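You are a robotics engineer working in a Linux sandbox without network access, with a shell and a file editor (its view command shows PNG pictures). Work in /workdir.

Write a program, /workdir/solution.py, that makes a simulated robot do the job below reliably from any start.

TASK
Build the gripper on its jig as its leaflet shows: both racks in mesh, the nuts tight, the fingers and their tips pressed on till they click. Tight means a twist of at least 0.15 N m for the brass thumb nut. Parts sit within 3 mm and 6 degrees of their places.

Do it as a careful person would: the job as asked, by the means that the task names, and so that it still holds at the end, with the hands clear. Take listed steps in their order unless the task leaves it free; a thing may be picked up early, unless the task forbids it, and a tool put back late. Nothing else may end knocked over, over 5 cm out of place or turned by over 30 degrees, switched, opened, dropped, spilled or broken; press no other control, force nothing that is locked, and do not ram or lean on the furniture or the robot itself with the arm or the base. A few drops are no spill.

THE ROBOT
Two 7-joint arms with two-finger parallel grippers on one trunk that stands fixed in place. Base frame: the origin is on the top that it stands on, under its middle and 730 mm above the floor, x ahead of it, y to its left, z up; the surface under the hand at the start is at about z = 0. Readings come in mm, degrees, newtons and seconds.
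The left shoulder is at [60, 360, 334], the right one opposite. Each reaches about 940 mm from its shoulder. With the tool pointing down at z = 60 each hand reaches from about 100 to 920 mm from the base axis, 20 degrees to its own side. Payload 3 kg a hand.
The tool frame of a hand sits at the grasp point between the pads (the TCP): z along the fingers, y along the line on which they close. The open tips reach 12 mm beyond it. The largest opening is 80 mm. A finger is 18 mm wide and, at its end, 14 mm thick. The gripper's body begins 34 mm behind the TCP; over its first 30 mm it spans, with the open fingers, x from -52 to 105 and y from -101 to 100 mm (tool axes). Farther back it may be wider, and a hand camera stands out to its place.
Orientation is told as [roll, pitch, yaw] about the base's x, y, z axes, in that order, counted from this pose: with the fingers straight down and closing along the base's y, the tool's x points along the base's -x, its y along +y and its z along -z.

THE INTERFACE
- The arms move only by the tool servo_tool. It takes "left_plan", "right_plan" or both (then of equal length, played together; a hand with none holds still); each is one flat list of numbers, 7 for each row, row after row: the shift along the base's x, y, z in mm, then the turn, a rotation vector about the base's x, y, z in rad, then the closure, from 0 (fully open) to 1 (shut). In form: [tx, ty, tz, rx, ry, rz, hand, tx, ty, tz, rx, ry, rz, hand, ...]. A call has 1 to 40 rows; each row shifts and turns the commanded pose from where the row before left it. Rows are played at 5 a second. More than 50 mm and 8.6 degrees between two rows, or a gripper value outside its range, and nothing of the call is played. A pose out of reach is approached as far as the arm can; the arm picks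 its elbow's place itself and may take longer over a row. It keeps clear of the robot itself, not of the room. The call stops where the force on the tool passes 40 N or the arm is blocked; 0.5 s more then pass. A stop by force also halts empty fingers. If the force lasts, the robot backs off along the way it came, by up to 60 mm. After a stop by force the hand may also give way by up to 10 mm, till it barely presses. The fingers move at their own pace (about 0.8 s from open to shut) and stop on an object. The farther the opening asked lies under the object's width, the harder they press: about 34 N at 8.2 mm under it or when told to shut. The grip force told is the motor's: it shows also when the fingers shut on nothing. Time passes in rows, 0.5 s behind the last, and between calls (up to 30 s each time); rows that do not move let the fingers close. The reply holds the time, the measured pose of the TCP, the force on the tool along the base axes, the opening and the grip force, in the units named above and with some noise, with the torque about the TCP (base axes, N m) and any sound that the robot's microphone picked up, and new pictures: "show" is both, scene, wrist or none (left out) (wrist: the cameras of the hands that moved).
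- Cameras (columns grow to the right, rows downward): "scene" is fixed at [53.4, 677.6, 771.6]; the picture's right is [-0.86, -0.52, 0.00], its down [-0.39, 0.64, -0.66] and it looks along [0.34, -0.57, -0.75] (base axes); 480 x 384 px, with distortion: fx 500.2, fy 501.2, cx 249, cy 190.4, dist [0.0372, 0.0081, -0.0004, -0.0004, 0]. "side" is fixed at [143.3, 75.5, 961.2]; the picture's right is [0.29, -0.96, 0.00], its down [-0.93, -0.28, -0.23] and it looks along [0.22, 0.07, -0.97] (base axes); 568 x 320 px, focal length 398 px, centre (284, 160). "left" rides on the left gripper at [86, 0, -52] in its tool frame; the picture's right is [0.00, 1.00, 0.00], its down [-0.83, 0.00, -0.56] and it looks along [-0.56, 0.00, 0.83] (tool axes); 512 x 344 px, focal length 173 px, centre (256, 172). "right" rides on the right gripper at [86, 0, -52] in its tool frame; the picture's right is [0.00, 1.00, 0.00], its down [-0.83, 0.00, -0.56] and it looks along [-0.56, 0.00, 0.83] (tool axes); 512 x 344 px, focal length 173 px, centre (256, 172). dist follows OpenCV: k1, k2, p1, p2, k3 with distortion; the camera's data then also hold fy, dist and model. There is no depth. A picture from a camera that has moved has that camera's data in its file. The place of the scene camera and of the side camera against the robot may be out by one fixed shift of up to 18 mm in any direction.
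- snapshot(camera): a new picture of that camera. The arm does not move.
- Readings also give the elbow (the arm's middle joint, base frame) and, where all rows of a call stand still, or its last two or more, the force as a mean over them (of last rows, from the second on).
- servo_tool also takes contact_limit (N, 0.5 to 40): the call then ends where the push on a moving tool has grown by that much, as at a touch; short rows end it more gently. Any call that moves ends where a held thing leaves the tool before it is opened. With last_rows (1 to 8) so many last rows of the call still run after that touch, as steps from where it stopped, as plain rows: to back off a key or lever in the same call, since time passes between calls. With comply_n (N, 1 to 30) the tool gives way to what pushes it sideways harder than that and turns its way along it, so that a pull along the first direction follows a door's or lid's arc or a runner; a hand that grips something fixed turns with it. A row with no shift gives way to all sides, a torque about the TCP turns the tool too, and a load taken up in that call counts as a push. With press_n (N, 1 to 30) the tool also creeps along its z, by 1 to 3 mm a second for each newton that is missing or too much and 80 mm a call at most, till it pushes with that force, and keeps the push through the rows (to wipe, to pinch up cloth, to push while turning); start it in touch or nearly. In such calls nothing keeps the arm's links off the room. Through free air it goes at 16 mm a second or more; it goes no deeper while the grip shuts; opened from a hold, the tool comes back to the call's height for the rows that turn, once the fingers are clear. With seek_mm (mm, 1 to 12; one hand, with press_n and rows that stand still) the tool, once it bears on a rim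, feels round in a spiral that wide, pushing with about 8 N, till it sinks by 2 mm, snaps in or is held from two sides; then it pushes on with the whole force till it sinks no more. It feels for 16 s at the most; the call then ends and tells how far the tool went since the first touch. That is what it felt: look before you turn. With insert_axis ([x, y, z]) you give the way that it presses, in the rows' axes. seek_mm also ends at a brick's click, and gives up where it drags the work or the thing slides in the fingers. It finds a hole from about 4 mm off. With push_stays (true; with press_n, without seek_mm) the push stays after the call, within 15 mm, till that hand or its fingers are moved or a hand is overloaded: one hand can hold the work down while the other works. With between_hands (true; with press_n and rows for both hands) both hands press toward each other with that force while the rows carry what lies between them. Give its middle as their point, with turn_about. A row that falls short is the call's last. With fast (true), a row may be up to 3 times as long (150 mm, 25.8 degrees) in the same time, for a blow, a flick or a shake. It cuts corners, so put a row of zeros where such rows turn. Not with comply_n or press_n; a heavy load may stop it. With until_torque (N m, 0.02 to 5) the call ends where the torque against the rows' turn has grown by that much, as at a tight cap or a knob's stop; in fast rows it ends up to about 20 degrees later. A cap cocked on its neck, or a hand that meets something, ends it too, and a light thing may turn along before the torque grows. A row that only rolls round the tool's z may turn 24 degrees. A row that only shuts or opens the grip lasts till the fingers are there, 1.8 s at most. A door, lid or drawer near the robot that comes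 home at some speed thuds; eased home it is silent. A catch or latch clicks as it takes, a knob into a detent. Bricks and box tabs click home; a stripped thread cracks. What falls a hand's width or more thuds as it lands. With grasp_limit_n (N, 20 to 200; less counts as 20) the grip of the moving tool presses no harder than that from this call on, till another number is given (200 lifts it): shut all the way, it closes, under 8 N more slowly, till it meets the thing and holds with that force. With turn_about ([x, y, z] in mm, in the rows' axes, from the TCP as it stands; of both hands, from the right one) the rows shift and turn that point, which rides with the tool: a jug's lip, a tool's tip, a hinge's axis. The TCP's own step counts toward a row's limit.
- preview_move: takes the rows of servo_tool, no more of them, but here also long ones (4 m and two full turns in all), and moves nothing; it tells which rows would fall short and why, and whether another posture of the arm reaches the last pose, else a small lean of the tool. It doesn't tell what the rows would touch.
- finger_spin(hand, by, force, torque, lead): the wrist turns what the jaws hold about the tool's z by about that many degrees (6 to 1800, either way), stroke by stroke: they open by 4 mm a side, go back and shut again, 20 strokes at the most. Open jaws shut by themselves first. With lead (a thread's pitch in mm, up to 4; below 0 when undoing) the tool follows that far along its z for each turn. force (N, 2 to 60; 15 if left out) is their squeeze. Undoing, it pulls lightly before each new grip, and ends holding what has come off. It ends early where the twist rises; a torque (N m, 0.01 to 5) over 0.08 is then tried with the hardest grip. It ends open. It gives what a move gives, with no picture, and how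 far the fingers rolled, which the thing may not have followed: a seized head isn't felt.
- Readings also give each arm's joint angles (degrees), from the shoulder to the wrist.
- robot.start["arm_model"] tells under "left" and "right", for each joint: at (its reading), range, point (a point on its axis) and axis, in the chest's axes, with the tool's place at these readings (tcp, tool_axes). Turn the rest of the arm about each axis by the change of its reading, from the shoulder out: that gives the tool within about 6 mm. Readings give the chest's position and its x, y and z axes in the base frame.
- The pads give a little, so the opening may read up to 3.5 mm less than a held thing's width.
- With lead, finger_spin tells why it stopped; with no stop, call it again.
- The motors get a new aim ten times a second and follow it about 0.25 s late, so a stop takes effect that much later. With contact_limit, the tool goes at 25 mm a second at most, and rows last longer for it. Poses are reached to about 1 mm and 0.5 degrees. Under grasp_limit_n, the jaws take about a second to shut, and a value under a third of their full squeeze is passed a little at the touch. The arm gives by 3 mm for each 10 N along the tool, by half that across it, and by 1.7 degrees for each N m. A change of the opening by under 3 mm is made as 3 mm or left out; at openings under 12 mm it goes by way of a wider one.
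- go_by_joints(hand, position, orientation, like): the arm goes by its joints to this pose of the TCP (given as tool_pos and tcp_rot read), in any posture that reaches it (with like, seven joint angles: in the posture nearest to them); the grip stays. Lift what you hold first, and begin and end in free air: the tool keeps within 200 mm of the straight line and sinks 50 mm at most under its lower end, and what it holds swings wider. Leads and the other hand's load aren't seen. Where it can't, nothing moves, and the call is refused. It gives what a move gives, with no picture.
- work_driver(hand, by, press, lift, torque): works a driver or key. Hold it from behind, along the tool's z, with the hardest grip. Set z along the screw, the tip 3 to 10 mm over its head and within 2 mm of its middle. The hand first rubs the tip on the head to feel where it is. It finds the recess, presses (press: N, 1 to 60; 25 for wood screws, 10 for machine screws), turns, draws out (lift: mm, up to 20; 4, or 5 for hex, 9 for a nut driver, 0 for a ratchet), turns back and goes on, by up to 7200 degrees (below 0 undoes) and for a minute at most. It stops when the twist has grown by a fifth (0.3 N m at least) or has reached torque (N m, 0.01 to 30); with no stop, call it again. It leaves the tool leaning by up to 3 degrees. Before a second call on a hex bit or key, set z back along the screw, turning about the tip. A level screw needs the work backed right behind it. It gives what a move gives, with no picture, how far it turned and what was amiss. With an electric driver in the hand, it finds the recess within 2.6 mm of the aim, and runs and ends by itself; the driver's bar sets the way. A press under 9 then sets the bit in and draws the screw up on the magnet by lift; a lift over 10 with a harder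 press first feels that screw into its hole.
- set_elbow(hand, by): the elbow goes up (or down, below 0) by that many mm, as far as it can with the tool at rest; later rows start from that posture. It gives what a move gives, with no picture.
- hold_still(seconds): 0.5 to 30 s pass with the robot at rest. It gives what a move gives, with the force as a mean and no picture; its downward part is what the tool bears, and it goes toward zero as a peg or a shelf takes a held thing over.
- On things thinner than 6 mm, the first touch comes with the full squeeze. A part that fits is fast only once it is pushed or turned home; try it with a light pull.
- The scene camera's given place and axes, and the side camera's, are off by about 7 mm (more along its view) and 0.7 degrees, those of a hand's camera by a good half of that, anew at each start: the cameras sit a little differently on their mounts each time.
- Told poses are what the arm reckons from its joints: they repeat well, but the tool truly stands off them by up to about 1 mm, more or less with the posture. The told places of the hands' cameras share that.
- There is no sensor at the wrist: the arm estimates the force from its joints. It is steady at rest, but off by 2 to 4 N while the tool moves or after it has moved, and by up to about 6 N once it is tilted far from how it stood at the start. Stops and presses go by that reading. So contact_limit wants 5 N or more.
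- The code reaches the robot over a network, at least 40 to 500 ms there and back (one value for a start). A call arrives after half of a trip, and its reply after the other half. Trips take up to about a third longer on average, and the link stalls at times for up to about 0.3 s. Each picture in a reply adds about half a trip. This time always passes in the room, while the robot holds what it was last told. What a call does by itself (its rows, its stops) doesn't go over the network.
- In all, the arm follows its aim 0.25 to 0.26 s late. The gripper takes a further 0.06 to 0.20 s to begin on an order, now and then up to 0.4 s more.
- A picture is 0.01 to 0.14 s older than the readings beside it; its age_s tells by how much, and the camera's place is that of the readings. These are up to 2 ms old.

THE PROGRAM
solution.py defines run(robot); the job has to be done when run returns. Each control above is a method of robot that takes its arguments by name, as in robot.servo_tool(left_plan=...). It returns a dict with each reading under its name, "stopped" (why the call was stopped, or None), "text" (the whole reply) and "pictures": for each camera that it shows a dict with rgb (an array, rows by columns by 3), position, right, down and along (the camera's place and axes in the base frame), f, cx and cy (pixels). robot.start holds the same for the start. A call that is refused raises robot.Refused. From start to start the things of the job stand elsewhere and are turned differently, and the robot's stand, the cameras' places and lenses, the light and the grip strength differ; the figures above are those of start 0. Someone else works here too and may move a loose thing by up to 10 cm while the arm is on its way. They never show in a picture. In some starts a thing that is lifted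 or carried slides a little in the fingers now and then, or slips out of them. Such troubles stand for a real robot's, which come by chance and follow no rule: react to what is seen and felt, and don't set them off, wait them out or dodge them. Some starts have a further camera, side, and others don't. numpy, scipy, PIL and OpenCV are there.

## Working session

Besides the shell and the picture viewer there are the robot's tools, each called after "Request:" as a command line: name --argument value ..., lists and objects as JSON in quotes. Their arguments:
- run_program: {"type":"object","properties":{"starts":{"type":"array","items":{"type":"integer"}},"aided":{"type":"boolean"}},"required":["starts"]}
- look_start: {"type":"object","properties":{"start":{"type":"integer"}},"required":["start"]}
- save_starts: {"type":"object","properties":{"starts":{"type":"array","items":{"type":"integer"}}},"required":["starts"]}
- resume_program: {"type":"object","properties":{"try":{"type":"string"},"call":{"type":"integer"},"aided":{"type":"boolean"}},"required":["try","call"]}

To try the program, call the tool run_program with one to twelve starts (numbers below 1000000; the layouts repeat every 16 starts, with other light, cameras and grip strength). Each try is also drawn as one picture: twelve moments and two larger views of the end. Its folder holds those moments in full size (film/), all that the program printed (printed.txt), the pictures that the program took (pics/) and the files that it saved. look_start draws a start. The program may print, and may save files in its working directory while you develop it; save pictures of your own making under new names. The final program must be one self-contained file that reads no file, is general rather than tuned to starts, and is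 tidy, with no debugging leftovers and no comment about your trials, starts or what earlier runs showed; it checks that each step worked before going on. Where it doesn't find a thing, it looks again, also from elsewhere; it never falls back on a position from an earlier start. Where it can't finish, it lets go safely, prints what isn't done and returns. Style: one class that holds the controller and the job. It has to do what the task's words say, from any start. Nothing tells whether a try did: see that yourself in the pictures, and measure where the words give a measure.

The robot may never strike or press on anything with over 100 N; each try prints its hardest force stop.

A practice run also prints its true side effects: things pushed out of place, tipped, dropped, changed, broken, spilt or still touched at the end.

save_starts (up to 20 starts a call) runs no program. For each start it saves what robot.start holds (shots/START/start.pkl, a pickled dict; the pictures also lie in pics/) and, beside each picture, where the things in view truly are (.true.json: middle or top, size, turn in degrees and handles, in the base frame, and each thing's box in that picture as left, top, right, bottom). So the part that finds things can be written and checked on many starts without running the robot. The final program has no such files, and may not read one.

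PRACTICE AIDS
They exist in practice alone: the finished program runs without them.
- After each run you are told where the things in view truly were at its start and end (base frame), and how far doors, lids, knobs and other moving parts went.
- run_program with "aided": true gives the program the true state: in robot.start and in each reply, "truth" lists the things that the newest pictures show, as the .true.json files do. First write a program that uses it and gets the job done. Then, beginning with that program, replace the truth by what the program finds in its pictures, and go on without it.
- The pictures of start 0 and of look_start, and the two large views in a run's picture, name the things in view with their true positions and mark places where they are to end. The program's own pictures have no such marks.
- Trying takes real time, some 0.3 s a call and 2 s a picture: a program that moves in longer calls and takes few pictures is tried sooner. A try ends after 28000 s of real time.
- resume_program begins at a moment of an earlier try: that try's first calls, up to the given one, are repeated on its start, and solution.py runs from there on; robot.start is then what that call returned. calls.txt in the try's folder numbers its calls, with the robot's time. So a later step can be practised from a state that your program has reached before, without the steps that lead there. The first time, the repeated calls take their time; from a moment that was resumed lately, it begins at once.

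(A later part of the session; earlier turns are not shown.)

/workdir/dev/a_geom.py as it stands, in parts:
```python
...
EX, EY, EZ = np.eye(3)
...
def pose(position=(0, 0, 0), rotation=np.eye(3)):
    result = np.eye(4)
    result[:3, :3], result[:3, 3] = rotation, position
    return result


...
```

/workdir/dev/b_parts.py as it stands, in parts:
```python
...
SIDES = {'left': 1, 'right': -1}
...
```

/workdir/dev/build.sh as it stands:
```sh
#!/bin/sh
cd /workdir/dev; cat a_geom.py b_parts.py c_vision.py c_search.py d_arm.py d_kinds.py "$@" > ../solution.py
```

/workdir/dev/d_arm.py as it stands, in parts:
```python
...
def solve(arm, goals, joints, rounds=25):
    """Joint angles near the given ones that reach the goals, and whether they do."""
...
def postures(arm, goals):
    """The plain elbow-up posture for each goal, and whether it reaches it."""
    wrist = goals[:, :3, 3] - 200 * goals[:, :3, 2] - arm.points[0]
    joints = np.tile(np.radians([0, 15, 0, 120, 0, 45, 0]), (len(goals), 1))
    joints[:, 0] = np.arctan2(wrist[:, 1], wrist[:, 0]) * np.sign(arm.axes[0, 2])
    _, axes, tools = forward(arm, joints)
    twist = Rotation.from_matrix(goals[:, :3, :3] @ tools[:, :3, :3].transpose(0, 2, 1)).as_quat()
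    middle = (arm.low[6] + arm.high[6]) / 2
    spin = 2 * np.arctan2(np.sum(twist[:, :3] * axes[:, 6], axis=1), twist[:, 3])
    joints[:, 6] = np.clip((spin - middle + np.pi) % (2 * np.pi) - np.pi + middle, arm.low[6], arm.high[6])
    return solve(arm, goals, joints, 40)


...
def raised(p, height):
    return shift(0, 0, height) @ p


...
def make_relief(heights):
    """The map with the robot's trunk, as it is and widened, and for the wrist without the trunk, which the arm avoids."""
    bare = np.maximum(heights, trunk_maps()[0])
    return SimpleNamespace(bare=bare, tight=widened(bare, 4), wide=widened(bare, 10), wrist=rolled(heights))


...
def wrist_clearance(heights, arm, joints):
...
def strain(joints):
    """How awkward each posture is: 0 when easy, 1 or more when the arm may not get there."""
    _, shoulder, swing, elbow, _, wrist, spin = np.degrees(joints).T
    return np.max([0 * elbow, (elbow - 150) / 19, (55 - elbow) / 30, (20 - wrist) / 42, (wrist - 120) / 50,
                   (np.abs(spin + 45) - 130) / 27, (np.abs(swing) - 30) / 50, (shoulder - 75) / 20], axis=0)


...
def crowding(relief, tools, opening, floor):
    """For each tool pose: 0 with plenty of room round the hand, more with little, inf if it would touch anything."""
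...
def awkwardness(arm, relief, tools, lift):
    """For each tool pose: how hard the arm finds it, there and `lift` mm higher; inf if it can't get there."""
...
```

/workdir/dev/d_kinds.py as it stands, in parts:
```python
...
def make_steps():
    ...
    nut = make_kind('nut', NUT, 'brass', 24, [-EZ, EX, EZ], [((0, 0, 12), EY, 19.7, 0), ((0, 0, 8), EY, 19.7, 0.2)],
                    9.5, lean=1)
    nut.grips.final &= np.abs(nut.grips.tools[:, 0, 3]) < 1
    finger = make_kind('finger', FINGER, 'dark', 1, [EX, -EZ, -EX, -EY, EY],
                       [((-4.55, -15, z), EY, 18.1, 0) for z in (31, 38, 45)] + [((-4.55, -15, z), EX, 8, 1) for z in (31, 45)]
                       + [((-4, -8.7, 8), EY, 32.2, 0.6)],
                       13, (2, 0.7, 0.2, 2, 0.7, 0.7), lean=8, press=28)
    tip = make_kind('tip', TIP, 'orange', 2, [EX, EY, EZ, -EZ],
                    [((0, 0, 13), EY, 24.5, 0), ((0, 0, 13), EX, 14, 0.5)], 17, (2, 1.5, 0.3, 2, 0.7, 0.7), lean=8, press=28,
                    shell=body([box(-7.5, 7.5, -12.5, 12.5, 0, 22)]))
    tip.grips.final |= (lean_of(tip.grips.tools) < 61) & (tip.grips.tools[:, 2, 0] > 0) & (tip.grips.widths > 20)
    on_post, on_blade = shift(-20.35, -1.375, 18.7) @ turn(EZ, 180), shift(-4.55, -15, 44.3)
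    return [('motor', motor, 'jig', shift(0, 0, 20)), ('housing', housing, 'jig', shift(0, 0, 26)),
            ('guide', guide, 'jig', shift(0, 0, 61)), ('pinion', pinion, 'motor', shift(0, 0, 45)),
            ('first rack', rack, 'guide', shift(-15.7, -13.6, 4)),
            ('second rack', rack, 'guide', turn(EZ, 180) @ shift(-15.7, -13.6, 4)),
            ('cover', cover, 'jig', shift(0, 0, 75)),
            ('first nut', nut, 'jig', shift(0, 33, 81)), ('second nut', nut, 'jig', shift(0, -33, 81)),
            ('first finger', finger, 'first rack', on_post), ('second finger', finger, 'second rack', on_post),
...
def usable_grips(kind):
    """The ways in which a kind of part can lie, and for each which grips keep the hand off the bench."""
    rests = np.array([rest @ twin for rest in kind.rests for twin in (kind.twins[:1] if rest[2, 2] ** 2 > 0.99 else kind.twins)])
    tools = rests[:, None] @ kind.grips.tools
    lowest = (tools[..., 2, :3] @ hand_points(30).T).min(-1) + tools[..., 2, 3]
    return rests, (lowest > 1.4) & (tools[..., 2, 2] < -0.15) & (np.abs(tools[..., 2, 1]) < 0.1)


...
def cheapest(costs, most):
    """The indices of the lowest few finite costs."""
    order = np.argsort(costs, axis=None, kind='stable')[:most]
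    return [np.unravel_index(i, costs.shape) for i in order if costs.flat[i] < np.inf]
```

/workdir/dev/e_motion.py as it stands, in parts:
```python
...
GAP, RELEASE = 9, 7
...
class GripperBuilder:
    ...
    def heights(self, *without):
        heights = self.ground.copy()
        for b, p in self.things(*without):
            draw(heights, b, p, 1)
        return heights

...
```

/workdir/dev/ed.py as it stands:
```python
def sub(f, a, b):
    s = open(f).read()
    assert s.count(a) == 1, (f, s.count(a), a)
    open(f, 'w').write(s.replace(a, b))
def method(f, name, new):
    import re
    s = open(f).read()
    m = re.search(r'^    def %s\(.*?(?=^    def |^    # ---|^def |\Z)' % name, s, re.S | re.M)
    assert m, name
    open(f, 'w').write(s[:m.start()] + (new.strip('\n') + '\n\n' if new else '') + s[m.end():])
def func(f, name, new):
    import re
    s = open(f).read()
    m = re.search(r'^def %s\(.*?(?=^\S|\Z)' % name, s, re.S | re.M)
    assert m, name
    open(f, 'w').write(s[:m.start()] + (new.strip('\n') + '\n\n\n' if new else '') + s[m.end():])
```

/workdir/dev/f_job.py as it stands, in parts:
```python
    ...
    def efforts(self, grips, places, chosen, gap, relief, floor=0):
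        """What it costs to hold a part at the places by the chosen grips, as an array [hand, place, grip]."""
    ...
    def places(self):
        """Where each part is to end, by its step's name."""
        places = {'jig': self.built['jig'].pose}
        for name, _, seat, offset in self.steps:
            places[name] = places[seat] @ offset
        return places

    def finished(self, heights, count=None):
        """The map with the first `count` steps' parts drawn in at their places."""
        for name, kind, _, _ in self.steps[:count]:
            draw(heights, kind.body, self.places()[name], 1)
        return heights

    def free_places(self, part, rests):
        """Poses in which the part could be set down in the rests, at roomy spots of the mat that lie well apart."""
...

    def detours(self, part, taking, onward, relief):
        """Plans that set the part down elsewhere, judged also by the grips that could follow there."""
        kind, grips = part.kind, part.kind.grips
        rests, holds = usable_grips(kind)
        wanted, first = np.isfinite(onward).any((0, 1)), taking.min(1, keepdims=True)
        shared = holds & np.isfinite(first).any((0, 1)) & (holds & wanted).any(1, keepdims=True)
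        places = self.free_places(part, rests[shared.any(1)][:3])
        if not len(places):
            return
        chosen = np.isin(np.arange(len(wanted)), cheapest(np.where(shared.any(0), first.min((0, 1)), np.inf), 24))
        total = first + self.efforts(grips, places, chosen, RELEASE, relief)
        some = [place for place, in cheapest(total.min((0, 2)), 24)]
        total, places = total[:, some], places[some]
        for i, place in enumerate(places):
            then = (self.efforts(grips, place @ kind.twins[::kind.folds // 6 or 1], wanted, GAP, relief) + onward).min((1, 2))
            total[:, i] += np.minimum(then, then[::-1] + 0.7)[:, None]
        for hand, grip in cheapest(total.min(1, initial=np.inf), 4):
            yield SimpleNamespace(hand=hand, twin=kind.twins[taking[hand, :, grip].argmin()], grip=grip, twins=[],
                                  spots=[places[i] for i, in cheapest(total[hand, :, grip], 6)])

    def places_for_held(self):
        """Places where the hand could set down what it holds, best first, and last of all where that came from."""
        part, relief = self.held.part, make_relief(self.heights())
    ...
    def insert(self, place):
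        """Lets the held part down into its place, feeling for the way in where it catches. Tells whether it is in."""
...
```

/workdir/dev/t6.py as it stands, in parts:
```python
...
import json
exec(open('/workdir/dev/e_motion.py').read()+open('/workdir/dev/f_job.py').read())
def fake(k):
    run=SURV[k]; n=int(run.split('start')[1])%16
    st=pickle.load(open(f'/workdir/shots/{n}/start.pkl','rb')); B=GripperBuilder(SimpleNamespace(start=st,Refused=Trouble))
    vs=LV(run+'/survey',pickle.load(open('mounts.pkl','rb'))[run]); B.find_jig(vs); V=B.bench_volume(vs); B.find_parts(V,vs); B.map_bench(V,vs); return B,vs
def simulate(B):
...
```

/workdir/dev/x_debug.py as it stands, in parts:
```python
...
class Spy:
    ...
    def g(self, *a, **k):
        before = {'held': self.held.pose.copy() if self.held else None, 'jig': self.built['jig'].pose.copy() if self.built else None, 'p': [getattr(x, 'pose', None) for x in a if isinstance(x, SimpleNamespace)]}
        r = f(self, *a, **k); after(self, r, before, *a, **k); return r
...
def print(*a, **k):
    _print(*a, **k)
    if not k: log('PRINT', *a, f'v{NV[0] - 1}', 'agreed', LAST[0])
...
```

```bash
cd /workdir/dev; cat > t9.py <<'EOF'
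from t6 import *
k=int(sys.argv[1])
B,vs=fake(k); simulate(B); print()
print([(p.kind.name,p.pose[:3,3].round()) for p in B.loose],'jig',B.built['jig'].pose[:3,3])
kind=B.loose[0].kind; g=kind.grips; rests,holds=usable_grips(kind)
for name in ('first tip','second tip'):
  relief=make_relief(B.heights())
  tools=((B.places()[name]@kind.twins)[:,None]@g.tools[g.final&holds[0]]).reshape(-1,4,4)
  c=crowding(relief,tools,31,0); print(name,c)
  for h in SIDES:
    j,r=postures(B.arms[h],tools); j2,r2=solve(B.arms[h],raised(tools,50),j,8); print('  ',h,r,r2,strain(j),strain(j2),wrist_clearance(relief.wrist,B.arms[h],j),np.degrees(j).round().tolist())
for part in B.loose:
  for label,H in (('now',B.heights(part)),('bare',B.finished(B.ground.copy(),0))):
    relief=make_relief(H)
    tools=((part.pose@part.kind.twins)[:,None]@g.tools).reshape(-1,4,4)
    c=crowding(relief,tools,int(g.widths[0]+9),0); ok=np.isfinite(c)
    print(' ',label,'hand fits',ok.sum(),[ (h,np.isfinite(awkwardness(B.arms[h],relief,tools[ok],50)).sum()) for h in SIDES])
im=np.ascontiguousarray(cv2.applyColorMap(np.uint8(np.minimum(make_relief(B.heights()).bare*2.5+30*~B.mat,255)),cv2.COLORMAP_TURBO)[480:50:-1,780:200:-1])
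cv2.imwrite(f'../v/m{k}.png',im)
EOF
(python3 t9.py 1 >/tmp/a.txt & python3 t9.py 7 >/tmp/b.txt; wait); tail -n 9 /tmp/a.txt | cut -c1-260; tail -n 11 /tmp/b.txt | cut -c1-260; python3 -c "
import cv2,numpy as np; cv2.imwrite('../v/a.png',np.hstack([cv2.imread(f'../v/m{k}.png') for k in (1,7)]))"
```

```text
[('tip', array([121.,  80.,   8.]))] jig [397.27 124.34  -0.03]
first tip [inf 1.4]
   left [ True  True] [ True  True] [0.22 0.  ] [0.34 0.  ] [ 97.28 152.9 ] [[8.0, 5.0, 13.0, 154.0, 98.0, 53.0, 24.0], [60.0, 28.0, -7.0, 115.0, -29.0, 90.0, -23.0]]
   right [ True  True] [ True  True] [0.   0.05] [0.   0.04] [ 97.3 152.9] [[67.0, 54.0, -6.0, 69.0, -21.0, 111.0, -26.0], [14.0, 20.0, 32.0, 134.0, 115.0, 35.0, 24.0]]
second tip [inf 0.7]
   left [ True  True] [ True  True] [0.   0.38] [0.   0.49] [ 96.79 154.5 ] [[56.0, 22.0, -7.0, 126.0, -33.0, 85.0, -22.0], [-0.0, 2.0, 11.0, 157.0, 88.0, 58.0, 24.0]]
   right [ True False] [ True False] [0.44 0.72] [0.51 1.16] [ 96.79 155.  ] [[2.0, 36.0, 52.0, 123.0, 117.0, 19.0, 15.0], [73.0, 75.0, -19.0, 34.0, -11.0, 126.0, -34.0]]
  now hand fits 0 [('left', np.int64(0)), ('right', np.int64(0))]
  bare hand fits 0 [('left', np.int64(0)), ('right', np.int64(0))]
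[('tip', array([186., 199.,   8.])), ('tip', array([116., 161.,   7.]))] jig [346.82 175.02   0.8 ]
first tip [inf 0.7]
   left [ True  True] [ True  True] [0.8 0. ] [0.94 0.  ] [ 96.84 154.96] [[7.0, -3.0, 8.0, 165.0, 94.0, 58.0, 21.0], [60.0, 19.0, -6.0, 131.0, -29.0, 85.0, -18.0]]
   right [ True False] [ True False] [0.05 1.17] [0.08 1.17] [ 96.9  112.03] [[72.0, 63.0, -5.0, 53.0, -18.0, 120.0, -24.0], [5.0, 44.0, 38.0, 139.0, -44.0, -29.0, -199.0]]
second tip [inf 0.7]
   left [ True  True] [ True  True] [0.   0.86] [0.   0.99] [ 97.16 154.09] [[56.0, 13.0, -6.0, 141.0, -34.0, 80.0, -18.0], [-6.0, -4.0, 7.0, 166.0, 81.0, 62.0, 20.0]]
   right [False False] [False False] [1.17 1.5 ] [1.17 0.  ] [ 42.44 -77.53] [[18.0, 46.0, 33.0, 129.0, -42.0, -29.0, -192.0], [71.0, 95.0, -13.0, 10.0, -13.0, 149.0, -33.0]]
  now hand fits 44 [('left', np.int64(0)), ('right', np.int64(44))]
  bare hand fits 68 [('left', np.int64(6)), ('right', np.int64(68))]
  now hand fits 68 [('left', np.int64(0)), ('right', np.int64(64))]
  bare hand fits 70 [('left', np.int64(0)), ('right', np.int64(66))]
```

View /workdir/v/a.png

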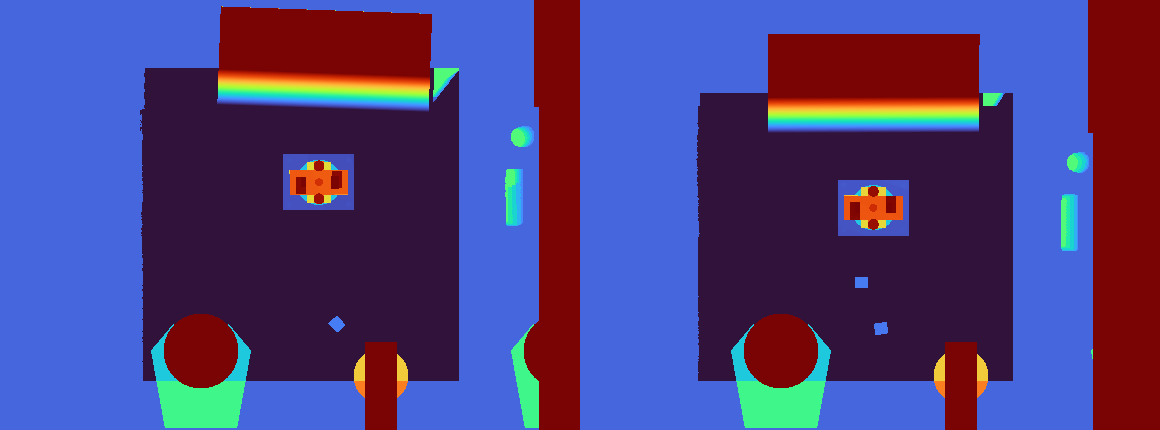

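```bash
cd /workdir/dev; python3 - <<'EOF'
import sys; sys.path.insert(0,'/workdir/dev')
from ed import *
sub('d_kinds.py', "[((0, 0, 13), EY, 24.5, 0), ((0, 0, 13), EX, 14, 0.5)], 17, (2,", "[((0, 0, 13), EY, 24.5, 0), ((0, 0, 13), EX, 14, 0.5), ((0, 0, 11), EZ, 22, 0.8)],\n                    17, (2,")
sub('d_kinds.py', "(tip.grips.widths > 20)", "(tip.grips.widths > 24)")
sub('d_arm.py', '''    joints[:, 0] = np.arctan2(wrist[:, 1], wrist[:, 0]) * np.sign(arm.axes[0, 2])
''', '''    bearing, (x, y, z) = np.arctan2(wrist[:, 1], wrist[:, 0]), goals[:, :3, 2].T
    ahead, aside = x * np.cos(bearing) + y * np.sin(bearing), y * np.cos(bearing) - x * np.sin(bearing)
    joints[:, [0, 4]] = np.c_[bearing, np.arctan2(aside, np.maximum(-0.7 * (ahead + z), 0.15))] * np.sign(arm.axes[0, 2])
''')
method('f_job.py', 'detours', '''
    def detours(self, part, taking, onward, relief):
        """Plans that set the part down elsewhere, judged also by the grips that could follow there."""
        kind, grips = part.kind, part.kind.grips
        rests, holds = usable_grips(kind)
        wanted, first = np.isfinite(onward).any((0, 1)), taking.min(1, keepdims=True)
        shared = holds & np.isfinite(first).any((0, 1)) & (holds & wanted).any(1, keepdims=True)
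        places = self.free_places(part, rests[shared.any(1)][:3])
        if not len(places):
            return
        chosen = np.isin(np.arange(len(wanted)), cheapest(np.where(shared.any(0), first.min((0, 1)), np.inf), 24))
        setting = first + self.efforts(grips, places, chosen, RELEASE, relief)
        total, twins = np.full_like(setting, np.inf), kind.twins[::kind.folds // 6 or 1]
        for count, (i,) in enumerate(cheapest(setting.min((0, 2)), 120)):
            then = (self.efforts(grips, places[i] @ twins, wanted, GAP, relief) + onward).min((1, 2))
            total[:, i] = setting[:, i] + np.minimum(then, then[::-1] + 0.7)[:, None]
            if count > 22 and np.isfinite(total).any((0, 2)).sum() > 8:
                break
        for hand, grip in cheapest(total.min(1), 4):
            yield SimpleNamespace(hand=hand, twin=kind.twins[taking[hand, :, grip].argmin()], grip=grip, twins=[],
                                  spots=[places[i] for i, in cheapest(total[hand, :, grip], 6)])
''')
EOF
(python3 t6.py 1 3 5 > /tmp/a.txt &  python3 t6.py 7 9 12 > /tmp/b.txt; wait); cat /tmp/a.txt /tmp/b.txt | cut -c1-520; ./build.sh e_motion.py f_job.py x_debug.py
```

```text
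012_start17 missing [] 23.0
 | moto l0>0; hous r0>0; guid r0>0; pini r0>0; rack l0>0; rack r0>0; cove r0>0; nut r0>0; nut r0>0; fing r34>68@183,236(6) fing r0>0; fing r4>4@335,280(6) fing r27>75@283,-21(6) fing r8>8; tip r30>60; tip r23>22@181,70(5) tip l30>60; (56s)
012_start19 missing [] 20.9
 fing l19>19@318,25(6) | moto l7>8; hous l0>0; guid r7>7; pini r7>7; rack l0>0; rack r8>7; cove r0>0; nut r0>0; nut r0>0; fing r34>68@225,299(6) fing r8>8; fing r34>68@225,299(6) fing r8>8; tip r30>60; tip l30>60; (67s)
012_start21 missing [] 22.1
 | moto r0>0; hous l0>0; guid r0>0; pini r22>22; rack r22>23; rack r15>15; cove r0>0; nut r0>0; nut r0>0; fing r3>3@250,229(6) fing r34>68@269,259(6) fing r0>0; fing l3>3@267,4(4) fing l34>68@280,-19(6) fing l8>8; tip l30>30@280,-17(5) tip l30>60; tip l15>15@301,-32(4) tip l30>60; (68s)
012_start23 missing [] 22.1
 | moto r0>0; hous l60>60@337,-35(6) hous r0>0; guid r23>22; pini r0>0; rack l15>15; rack r22>23; cove r0>0; nut r15>15@197,117(6) nut r0>0; nut r22>22@223,41(6) nut r0>0; fing r3>3@204,309(6) fing r27>75@188,117(6) fing r7>7; fing r3>3@193,50(6) fing r27>75@215,37(6) fing r7>7; tip r15>15@214,46(6) tip r30>60; tip r15>15@196,104(4) tip l30>60; (69s)
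013_start25 missing [] 20.3
 | moto r0>0; hous l7>8; guid l53>53@435,543(6) guid l23>23; pini l15>15; rack r0>0; rack l23>23; cove r0>0; nut r0>0; nut r0>0; fing l34>34@452,457(6) fing l34>68@293,183(6) fing r0>0; fing l34>68@244,245(6) fing r8>8; tip r15>15@216,160(6) tip r30>60; tip l30>60; (58s)
013_start29 missing [] 19.9
 | moto l7>8; hous l7>8; guid r0>0; pini r0>0; rack l22>22; rack r0>0; cove r0>0; nut r0>0; nut r0>0; fing r26>26@246,175(6) fing r34>68@188,203(6) fing r7>7; fing r34>68@188,203(6) fing r0>0; tip r8>7@170,181(6) tip r30>60; tip r30>30@301,68(2) tip l30>60; (59s)
```

Request:
run_program --starts '[44,46,47,49]' --aided true

```text
start 44: the program ran to its end; ended at 1319 s after 788 calls; force stops 0; side effects: none; picture: runs/021_start44/film.png
truly, at the start (base frame, mm): gear motor middle [284.0, 163.0, 32.0], turned 157.0 degrees; motor housing middle [419.0, 350.0, 18.0], turned -52.0 degrees; rack guide middle [252.0, 268.0, 7.0], turned 163.0 degrees; brass pinion middle [197.0, 18.0, 12.0], turned -159.0 degrees; slotted cover middle [433.0, -132.0, 15.0], turned -90.0 degrees; toothed rack middle [288.0, -9.0, 16.0], turned -163.0 degrees; toothed rack middle [439.0, 84.0, 16.0], turned 108.0 degrees; brass thumb nut middle [195.0, -94.0, 8.0], turned 1.0 degrees; gripper finger middle [104.0, -90.0, 6.0], turned -172.0 degrees; rubber fingertip middle [134.0, 170.0, 8.0], turned -72.0 degrees; brass thumb nut middle [447.0, 154.0, 8.0], turned -29.0 degrees; gripper finger middle [155.0, 90.0, 6.0], turned -112.0 degrees; rubber fingertip middle [250.0, 40.0, 8.0], turned -174.0 degrees; gripper leaflet middle [590.0, 62.0, 133.0], turned -90.0 degrees; idler wheel middle [437.0, -330.0, 6.0], turned -90.0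 degrees
truly, at the end (base frame, mm): gear motor middle [348.0, 75.0, 52.0], turned -160.0 degrees; motor housing middle [348.0, 76.0, 44.0], turned -90.0 degrees; rack guide middle [347.0, 75.0, 68.0], turned -89.0 degrees; brass pinion middle [348.0, 75.0, 77.0], turned 119.0 degrees; slotted cover middle [348.0, 75.0, 78.0], turned 90.0 degrees; toothed rack middle [335.0, 91.0, 81.0], turned -89.0 degrees; toothed rack middle [361.0, 57.0, 81.0], turned 90.0 degrees; brass thumb nut middle [380.0, 75.0, 89.0], turned -62.0 degrees; gripper finger middle [344.0, 111.0, 115.0], turned -89.0 degrees; rubber fingertip middle [134.0, 170.0, 8.0], turned -72.0 degrees; brass thumb nut middle [314.0, 75.0, 89.0], turned 29.0 degrees; gripper finger middle [351.0, 37.0, 115.0], turned 90.0 degrees; rubber fingertip middle [250.0, 40.0, 8.0], turned -174.0 degrees; turntable base middle [357.0, -595.0, 48.0], turned -90.0 degrees; turntable leaflet middle [596.0, -595.0, 133.0], turned -90.0 degrees; drum wheel middle [372.0, -400.0, 11.0], turned -90.0 degrees
truly, parts that move: top grey drawer unit drawer slides from 0 (shut) to 455 (open) mm: 0 at the start, 0 to 0 on the way, 0 at the end
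Trying again: a guide is not where it was.
Trying again: the nut slipped out of the fingers.
Trying again: no way to take a tip.
Trying again: no way to take a tip.
Trying again: no way to take a tip.
Trying again: no way to take a tip.
Trying again: no way to take a tip.
Trying again: no way to take a tip.
Trying again: no way to take a tip.
Trying again: no way to take a tip.
Trying again: no way to take a tip.
Trying again: no way to take a tip.
Trying again: no way to take a tip.
Trying again: no way to take a tip.
Not done: the first nut may not be tight; the first tip isn't fitted; the second tip isn't fitted.

start 46: the program ran to its end; ended at 1431 s after 875 calls; force stops 0; side effects: none; picture: runs/021_start46/film.png
truly, at the start (base frame, mm): gear motor middle [489.0, 117.0, 32.0], turned 174.0 degrees; motor housing middle [467.0, 249.0, 18.0], turned -113.0 degrees; rack guide middle [202.0, 278.0, 7.0], turned -152.0 degrees; brass pinion middle [341.0, 261.0, 12.0], turned -5.0 degrees; slotted cover middle [482.0, -45.0, 15.0], turned -90.0 degrees; toothed rack middle [310.0, 420.0, 16.0], turned 93.0 degrees; toothed rack middle [375.0, -3.0, 16.0], turned 13.0 degrees; brass thumb nut middle [365.0, 347.0, 8.0], turned 53.0 degrees; gripper finger middle [124.0, 59.0, 6.0], turned -104.0 degrees; rubber fingertip middle [187.0, 114.0, 8.0], turned 138.0 degrees; brass thumb nut middle [315.0, 116.0, 8.0], turned 5.0 degrees; gripper finger middle [286.0, -17.0, 6.0], turned -57.0 degrees; rubber fingertip middle [293.0, 59.0, 8.0], turned -18.0 degrees; gripper leaflet middle [646.0, 125.0, 133.0], turned -90.0 degrees; idler wheel middle [487.0, -280.0, 6.0], turned -90.0 degrees; motor bridge middle [367.0, -265.0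, 5.0], turned -90.0 degrees
truly, at the end (base frame, mm): gear motor middle [396.0, 125.0, 52.0], turned -62.0 degrees; motor housing middle [396.0, 125.0, 44.0], turned 90.0 degrees; rack guide middle [397.0, 125.0, 68.0], turned -90.0 degrees; brass pinion middle [396.0, 125.0, 77.0], turned 63.0 degrees; slotted cover middle [396.0, 124.0, 78.0], turned -90.0 degrees; toothed rack middle [410.0, 110.0, 81.0], turned 89.0 degrees; toothed rack middle [383.0, 139.0, 81.0], turned -90.0 degrees; brass thumb nut middle [430.0, 125.0, 89.0], turned 47.0 degrees; gripper finger middle [392.0, 160.0, 116.0], turned -90.0 degrees; rubber fingertip middle [399.0, 155.0, 142.0], turned 90.0 degrees; brass thumb nut middle [364.0, 125.0, 89.0], turned -56.0 degrees; gripper finger middle [400.0, 89.0, 115.0], turned 90.0 degrees; rubber fingertip middle [392.0, 94.0, 141.0], turned -90.0 degrees; turntable base middle [407.0, -545.0, 48.0], turned -90.0 degrees; black knurled nut middle [257.0, -540.0, 8.0], turned -90.0 degrees; drive roller middle [257.0, -485.0, 7.0], turned -90.0 degrees
truly, parts that move: top grey drawer unit drawer slides from 0 (shut) to 455 (open) mm: 0 at the start, 0 to 0 on the way, 0 at the end
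The gripper is built.

start 47: the program ran to its end; ended at 2214 s after 1441 calls; force stops 1, the hardest at 48 N; side effects: none; picture: runs/021_start47/film.png
truly, at the start (base frame, mm): gear motor middle [257.0, 70.0, 32.0], turned -174.0 degrees; motor housing middle [475.0, 407.0, 18.0], turned 135.0 degrees; rack guide middle [310.0, 421.0, 7.0], turned 64.0 degrees; brass pinion middle [268.0, 243.0, 12.0], turned -4.0 degrees; slotted cover middle [482.0, 5.0, 15.0], turned -90.0 degrees; toothed rack middle [347.0, 315.0, 16.0], turned -8.0 degrees; toothed rack middle [271.0, 194.0, 16.0], turned 152.0 degrees; brass thumb nut middle [427.0, 280.0, 8.0], turned 136.0 degrees; gripper finger middle [242.0, 127.0, 6.0], turned 161.0 degrees; rubber fingertip middle [147.0, 0.0, 8.0], turned 103.0 degrees; brass thumb nut middle [512.0, 141.0, 8.0], turned 163.0 degrees; gripper finger middle [361.0, 21.0, 6.0], turned 107.0 degrees; rubber fingertip middle [241.0, -16.0, 8.0], turned -19.0 degrees; gripper leaflet middle [646.0, 175.0, 133.0], turned -90.0 degrees; idler wheel middle [487.0, -230.0, 6.0], turned -90.0 degrees; motor bridge middle [367.0, -215.0, 5.0], turned -90.0 degrees
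truly, at the end (base frame, mm): gear motor middle [397.0, 175.0, 52.0], turned 28.0 degrees; motor housing middle [396.0, 175.0, 44.0], turned 90.0 degrees; rack guide middle [397.0, 175.0, 68.0], turned -89.0 degrees; brass pinion middle [396.0, 175.0, 77.0], turned 112.0 degrees; slotted cover middle [396.0, 175.0, 78.0], turned -90.0 degrees; toothed rack middle [410.0, 157.0, 81.0], turned 90.0 degrees; toothed rack middle [383.0, 193.0, 81.0], turned -90.0 degrees; brass thumb nut middle [430.0, 175.0, 89.0], turned 107.0 degrees; gripper finger middle [393.0, 213.0, 115.0], turned -90.0 degrees; rubber fingertip middle [147.0, 0.0, 8.0], turned 103.0 degrees; brass thumb nut middle [364.0, 175.0, 89.0], turned 85.0 degrees; gripper finger middle [398.0, 139.0, 116.0], turned 90.0 degrees; rubber fingertip middle [251.0, 255.0, 8.0], turned -120.0 degrees; turntable base middle [407.0, -495.0, 48.0], turned -90.0 degrees; black knurled nut middle [257.0, -545.0, 8.0], turned -90.0 degrees; black knurled nut middle [257.0, -490.0, 8.0], turned -90.0 degrees
truly, parts that move: top grey drawer unit drawer slides from 0 (shut) to 455 (open) mm: 0 at the start, 0 to 0 on the way, 0 at the end
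Trying again: the housing has slid in the fingers.
Trying again: the housing slipped out of the fingers.
Trying again: the arm was stopped on its way.
Trying again: the tip has slid in the fingers.
Trying again: the tip has slid in the fingers.
Not done: the first tip isn't fitted; the second tip isn't fitted.

start 49: the program ran to its end; ended at 1818 s after 1079 calls; force stops 0; side effects: none; picture: runs/021_start49/film.png
truly, at the start (base frame, mm): gear motor middle [503.0, 241.0, 32.0], turned 110.0 degrees; motor housing middle [275.0, 130.0, 18.0], turned -159.0 degrees; rack guide middle [301.0, 281.0, 7.0], turned -103.0 degrees; brass pinion middle [503.0, 58.0, 12.0], turned -168.0 degrees; slotted cover middle [482.0, -45.0, 15.0], turned -90.0 degrees; toothed rack middle [133.0, 195.0, 16.0], turned -145.0 degrees; toothed rack middle [226.0, -133.0, 16.0], turned -17.0 degrees; brass thumb nut middle [222.0, 389.0, 8.0], turned 88.0 degrees; gripper finger middle [171.0, -56.0, 6.0], turned 1.0 degrees; rubber fingertip middle [180.0, 134.0, 8.0], turned -145.0 degrees; brass thumb nut middle [171.0, 14.0, 8.0], turned 180.0 degrees; gripper finger middle [264.0, 3.0, 6.0], turned 31.0 degrees; rubber fingertip middle [114.0, 88.0, 8.0], turned 132.0 degrees; gripper leaflet middle [642.0, 118.0, 133.0], turned -92.0 degrees; idler wheel middle [487.0, -280.0, 6.0], turned -90.0 degrees; can motor middle [507.0, -360.0, 20.0], turned -90.0 degrees
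truly, at the end (base frame, mm): gear motor middle [397.0, 125.0, 52.0], turned 87.0 degrees; motor housing middle [397.0, 124.0, 44.0], turned -90.0 degrees; rack guide middle [396.0, 125.0, 68.0], turned -89.0 degrees; slotted cover middle [396.0, 125.0, 78.0], turned 91.0 degrees; toothed rack middle [383.0, 141.0, 81.0], turned -89.0 degrees; toothed rack middle [410.0, 109.0, 81.0], turned 91.0 degrees; brass thumb nut middle [364.0, 125.0, 89.0], turned -27.0 degrees; gripper finger middle [400.0, 89.0, 115.0], turned 90.0 degrees; rubber fingertip middle [392.0, 93.0, 141.0], turned -90.0 degrees; brass thumb nut middle [430.0, 125.0, 89.0], turned -146.0 degrees; gripper finger middle [392.0, 161.0, 115.0], turned -90.0 degrees; rubber fingertip middle [188.0, 99.0, 13.0], turned 48.0 degrees; turntable base middle [407.0, -545.0, 48.0], turned -90.0 degrees; black knurled nut middle [257.0, -540.0, 8.0], turned -90.0 degrees; drive roller middle [257.0, -485.0, 7.0], turned -90.0 degrees; black knurled nut middle [257.0, -595.0, 8.0], turned -90.0 degrees
Trying again: the pinion wasn't gripped well.
Trying again: a pinion is not where it was.
Trying again: the pinion doesn't sit in its place.
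Trying again: the finger has slid in the fingers.
Trying again: the tip slipped out of the fingers.
Trying again: no way to take a tip.
Trying again: no way to take a tip.
Trying again: no way to take a tip.
Trying again: no way to take a tip.
Trying again: no way to take a tip.
Trying again: no way to take a tip.
Trying again: no way to take a tip.
Trying again: no way to take a tip.
Trying again: no way to take a tip.
Trying again: no way to take a tip.
Not done: the second tip isn't fitted.
```

```bash
cd /workdir/runs; echo 44; sed -n '/DONE cover/,$p' 021_start44/log.txt | cut -c1-200 | grep -v "no way to take" | head -90
```

```text
44
DONE cover #355 t=598.0 cpu=52
  refit nut v74 [-0.6  0.5  1.  -0.  -0.  -0. ] 0.83 est-true [-0.1 -0.4  1.4] yaw 15.0/-29.0 tilt 0.0/0
  take True 0 lean 0.0 w 19.1 spot [] #370
   #372 z 95.6 F [0.7, 0.1, -0.4] w 0.0 | stopped in row 4: the held thing left the tool
PRINT Trying again: the nut slipped out of the fingers. v74 agreed 0.83
find_again missing [] v82 #397
  refit nut v84 [ 0.3 -0.3 -0.5  0.  -0.   0. ] 0.63 est-true [ 0.  -0.9 -1.7] yaw 15.0/20.0 tilt 0.0/180
  take True 0 lean 0.0 w 18.9 spot [] #409
  held v86 [-0.2 -0.2 -0.2  0.  -0.  -0. ] 0.37 0.27 est-true [ 0.1  0.2 -1.7] yaw -166.0/33.0 tilt 0.5/180
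  assembly [ 0.3 -0.1  1.1 -0.2 -0.5 -0.5] 0.68
    sink (14.5, 3) False at [-2.9 -0.7 14.1  0.2 -0.2 -0.1]
  held v87 [ 0.1 -0.2  0.2  0.  -0.  -0. ] 0.46 0.29 est-true [ 0.6  0.1 -1.2] yaw -165.5/33.0 tilt 0.5/180
  assembly [ 0.3 -0.2  0.9 -0.2 -0.4 -0.5] 0.68
    sink (6.5, 1.2) False at [ 0.1  0.1  6.9  0.2 -0.2 -0.1]
    sink (3, 2.5) False at [-0.3  0.3  3.5  0.2 -0.1 -0.1]
    sink (-3.5, 1.2) True at [-0.3  0.2 -3.1  0.2 -0.2 -0.2]
   #438 0.15 z 105.7 F [0.8, -1.2, 0.8] w 12.9 | stopped in row 3: the torque grew by the amount asked
   #444 0.15 z 104.2 F [1.1, -1.4, -0.1] w 18.4 | 
  tighten False #455
  assembly [-0.  -0.   0.5 -0.  -0.1 -0.5] 0.68
  confirm v88 [ 0.1  0.5 -0.  -0.  -0.  -0. ] 0.45 est-true [-0.4  0.   1.5] yaw 89.6/27.0 tilt 0.0/180
DONE first nut #456 t=749.5 cpu=61
  refit nut v90 [-1.   0.7  0.7 -0.   0.   0. ] 0.69 est-true [-0.1 -0.8  0.8] yaw 9.0/1.0 tilt 0.0/0
  take True 0 lean 0.0 w 18.9 spot [] #469
  held v92 [-0.6 -0.4 -0.8  0.1  0.  -0. ] 0.6 0.26 est-true [-0.6 -1.3  1.5] yaw 89.5/-23.0 tilt 0.4/2
  assembly [-0.6  0.2  1.1 -0.   0.2 -0.6] 0.58
    sink (14.5, 3) False at [-1.  -0.6 14.  -0.3  0.  -0.2]
  held v93 [ 0.1 -0.1  0.1 -0.   0.   0. ] 0.67 0.28 est-true [-0.2 -1.6  1. ] yaw 89.1/-24.0 tilt 0.1/1
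  assembly [-0.6 -0.1  1.  -0.1  0.1 -0.5] 0.57
    sink (6.5, 1.2) False at [ 0.2 -0.3  7.1 -0.2 -0.2  0.2]
    sink (3, 2.5) True at [-0.2 -0.4  6.8 -0.1 -0.1  0.1]
   #493 0.15 z 104.1 F [0.2, -0.8, 0.9] w 19.1 | stopped in row 3: the torque grew by the amount asked
   #503 0.15 z 104.8 F [0.8, -1.7, 1.2] w 19.1 | stopped in row 4: the torque grew by the amount asked
   #513 0.15 z 103.9 F [2.9, -2.9, 0.9] w 18.9 | 
   #522 0.15 z 104.9 F [0.6, -2.0, 0.7] w 18.9 | stopped in row 3: the torque grew by the amount asked
   #529 0.15 z 104.4 F [4.4, -1.8, -0.5] w 18.9 | 
   #538 0.15 z 105.1 F [1.4, -1.0, 0.9] w 18.4 | stopped in row 9: the torque grew by the amount asked
   #548 0.15 z 103.7 F [4.8, -4.3, 0.7] w 18.9 | 
   #553 0.15 z 104.0 F [4.3, -4.6, 1.3] w 18.4 | 
   #562 0.15 z 105.6 F [1.9, -0.1, 0.5] w 18.4 | stopped in row 3: the torque grew by the amount asked
   #572 0.15 z 104.7 F [4.2, -4.2, 1.7] w 18.9 | stopped in row 10: the torque grew by the amount asked
   #581 0.15 z 105.7 F [2.1, -0.5, 0.5] w 18.6 | stopped in row 2: the torque grew by the amount asked
   #591 0.15 z 105.7 F [3.7, -2.9, 1.3] w 18.6 | stopped in row 2: the torque grew by the amount asked
  tighten True #595
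  assembly [ 0.  -1.   0.7 -0.6  0.3 -0.4] 0.62
  confirm v94 [ 0.  -0.3 -0.   0.   0.  -0. ] 0.79 est-true [ 0.2 -1.3  1.5] yaw 89.7/-79.0 tilt 0.7/0
DONE second nut #596 t=981.1 cpu=63
  refit finger v96 [-0.   1.6  1.4  0.  -0.  -0.6] 0.78 est-true [ 0.  -0.4  1.6] yaw 68.1/-112.0 tilt 101.9/103
  take True 0 lean 18.0 w 17.0 spot [array([267., -84.])] #608
  set_down [ 311. -101.   48.] #616
  refit finger v98 [ 0.3 -0.9  1.6  0.   0.   0.2] 0.83 est-true [ 0.5 -0.1  1.3] yaw -179.9/0.0 tilt 101.9/103
  take True 0 lean 35.0 w 16.8 spot [array([293., -85.])] #631
   #632 preview left hand would fall short: row 7, 8, 9 (row 7: the arm would meet the robot's body; short by 5.0 mm and 8.0 d
   #633 preview left hand would fall short: row 7, 8, 9 (row 7: the arm would meet the robot's body; short by 6.0 mm and 3.0 d
   #634 preview left hand would fall short: row 7, 8, 9 (row 7: the arm would meet the robot's body; short by 7.0 mm and 3.0 d
   #635 preview left hand would fall short: row 7, 8, 9 (row 7: the arm would meet the robot's body; short by 18.0 mm and 5.0 
  set_down [237. -72.  67.] #642
  refit finger v100 [-0.9  1.3  0.3  0.  -0.   0.6] 0.76 est-true [0.  0.4 0.3] yaw 120.6/-60.0 tilt 0.0/0
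  take True 0 lean 0.0 w 17.9 spot [] #656
  held v102 [-0.4  0.1 -0.4 -0.1 -0.1  0.1] 0.66 0.46 est-true [-0.5 -0.4  0.6] yaw -90.4/90.0 tilt 1.0/1
  assembly [ 0.3  0.3  0.9  0.   0.2 -0.4] seat [ 0.1 -3.2 -0.  -0.  -0.7 -0. ] 0.65
    sink (18, 3) False at [-1.5  0.7 18.7 -0.1 -0.4 -0. ]
  held v103 [-0.1 -0.3 -0.   0.1 -0.1 -0. ] 0.61 0.38 est-true [-0.2 -0.2  1.2] yaw -90.4/90.0 tilt 0.6/0
  assembly [ 0.2  0.4  0.8  0.1  0.3 -0.4] seat [-0.  -0.2  0.   0.   1.3  0. ] 0.62
    sink (10, 1.2) False at [ 0.4  0.6 11.1 -0.2  0.2  0. ]
    sink (3, 2.5) True at [ 0.6  0.8 11.1 -0.3  0.1 -0.1]
   #673 8 3 z 131.9 F [0.3, -0.4, 1.6] w 17.9 | the left tool went since the first touch: [-0.5, 0.2, -9.4] stopped in row 10: it sank and bears again, or is held from two sides
    push (8,) at [ 0.4  0.5  1.7  0.  -0.  -0.1]
   #674 28 z 130.2 F [-5.4, 1.7, 23.0] w 17.9 | heard: snap
    push (28,) at [ 1.4  0.6  0.1  0.3 -0.2  0. ]
  assembly [ 0.1  0.3  0.8  0.   0.4 -0.4] seat [-0.5 -2.2  0.  -0.  -0.8  0. ] 0.62
  confirm v104 [ 0.2 -0.3 -0.   0.7 -2.   0.3] 0.88 est-true [-0.4 -2.1  0.1] yaw -90.0/90.0 tilt 2.0/2
DONE first finger #677 t=1112.9 cpu=71
  refit finger v106 [1.6 2.2 1.2 0.  0.  0.2] 0.79 est-true [ 0.7 -0.   0.8] yaw 8.4/-172.0 tilt 101.9/103
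  take True 0 lean 18.0 w 32.2 spot [array([187., -48.])] #692
  set_down [195. -56.  50.] #698
  refit finger v108 [ 1.8 -0.3  1.7  0.   0.  -0.8] 0.78 est-true [ 0.7 -0.9  1.4] yaw 179.1/-1.0 tilt 101.9/103
  take True 0 lean 34.0 w 17.0 spot [array([208., -57.])] #709
  set_down [224. -72.  67.] #716
  refit finger v110 [-0.4  0.2  0.8  0.   0.  -0.1] 0.83 est-true [-0.4 -1.3  0.8] yaw 89.9/-90.0 tilt 0.0/0
  take True 0 lean 7.0 w 17.9 spot [] #731
  held v112 [-0.5 -0.5 -0.6  0.1 -0.  -0.1] 0.73 0.32 est-true [ 0.1 -1.5  0.5] yaw 90.4/-90.0 tilt 0.2/0
  assembly [ 0.2 -0.1  0.2 -0.1  0.2 -0.1] seat [ 0.3  1.8 -0.   0.   0.1 -0. ] 0.64
    sink (18, 3) False at [ 1.  -0.5 18.1  0.2 -0.2 -0.1]
  held v113 [-0.1  0.2 -0.1 -0.1 -0.   0.1] 0.78 0.4 est-true [-0.1 -1.4  1.3] yaw 90.3/-90.0 tilt 0.1/0
  assembly [ 0.3 -0.3  0.2 -0.   0.1 -0.2] seat [ 0.2 -0.1  0.   0.  -0.2  0. ] 0.66
    sink (10, 1.2) False at [-0.8 -0.6 10.1 -0.3  0.1 -0.1]
    sink (3, 2.5) False at [-0.9 -0.5  2.8 -0.3  0.2  0. ]
    sink (-3.5, 1.2) True at [-1.  -0.2  1.9 -0.3  0.2 -0.1]
   #749 28 z 129.1 F [-0.2, 3.1, 28.4] w 18.2 | heard: snap
```

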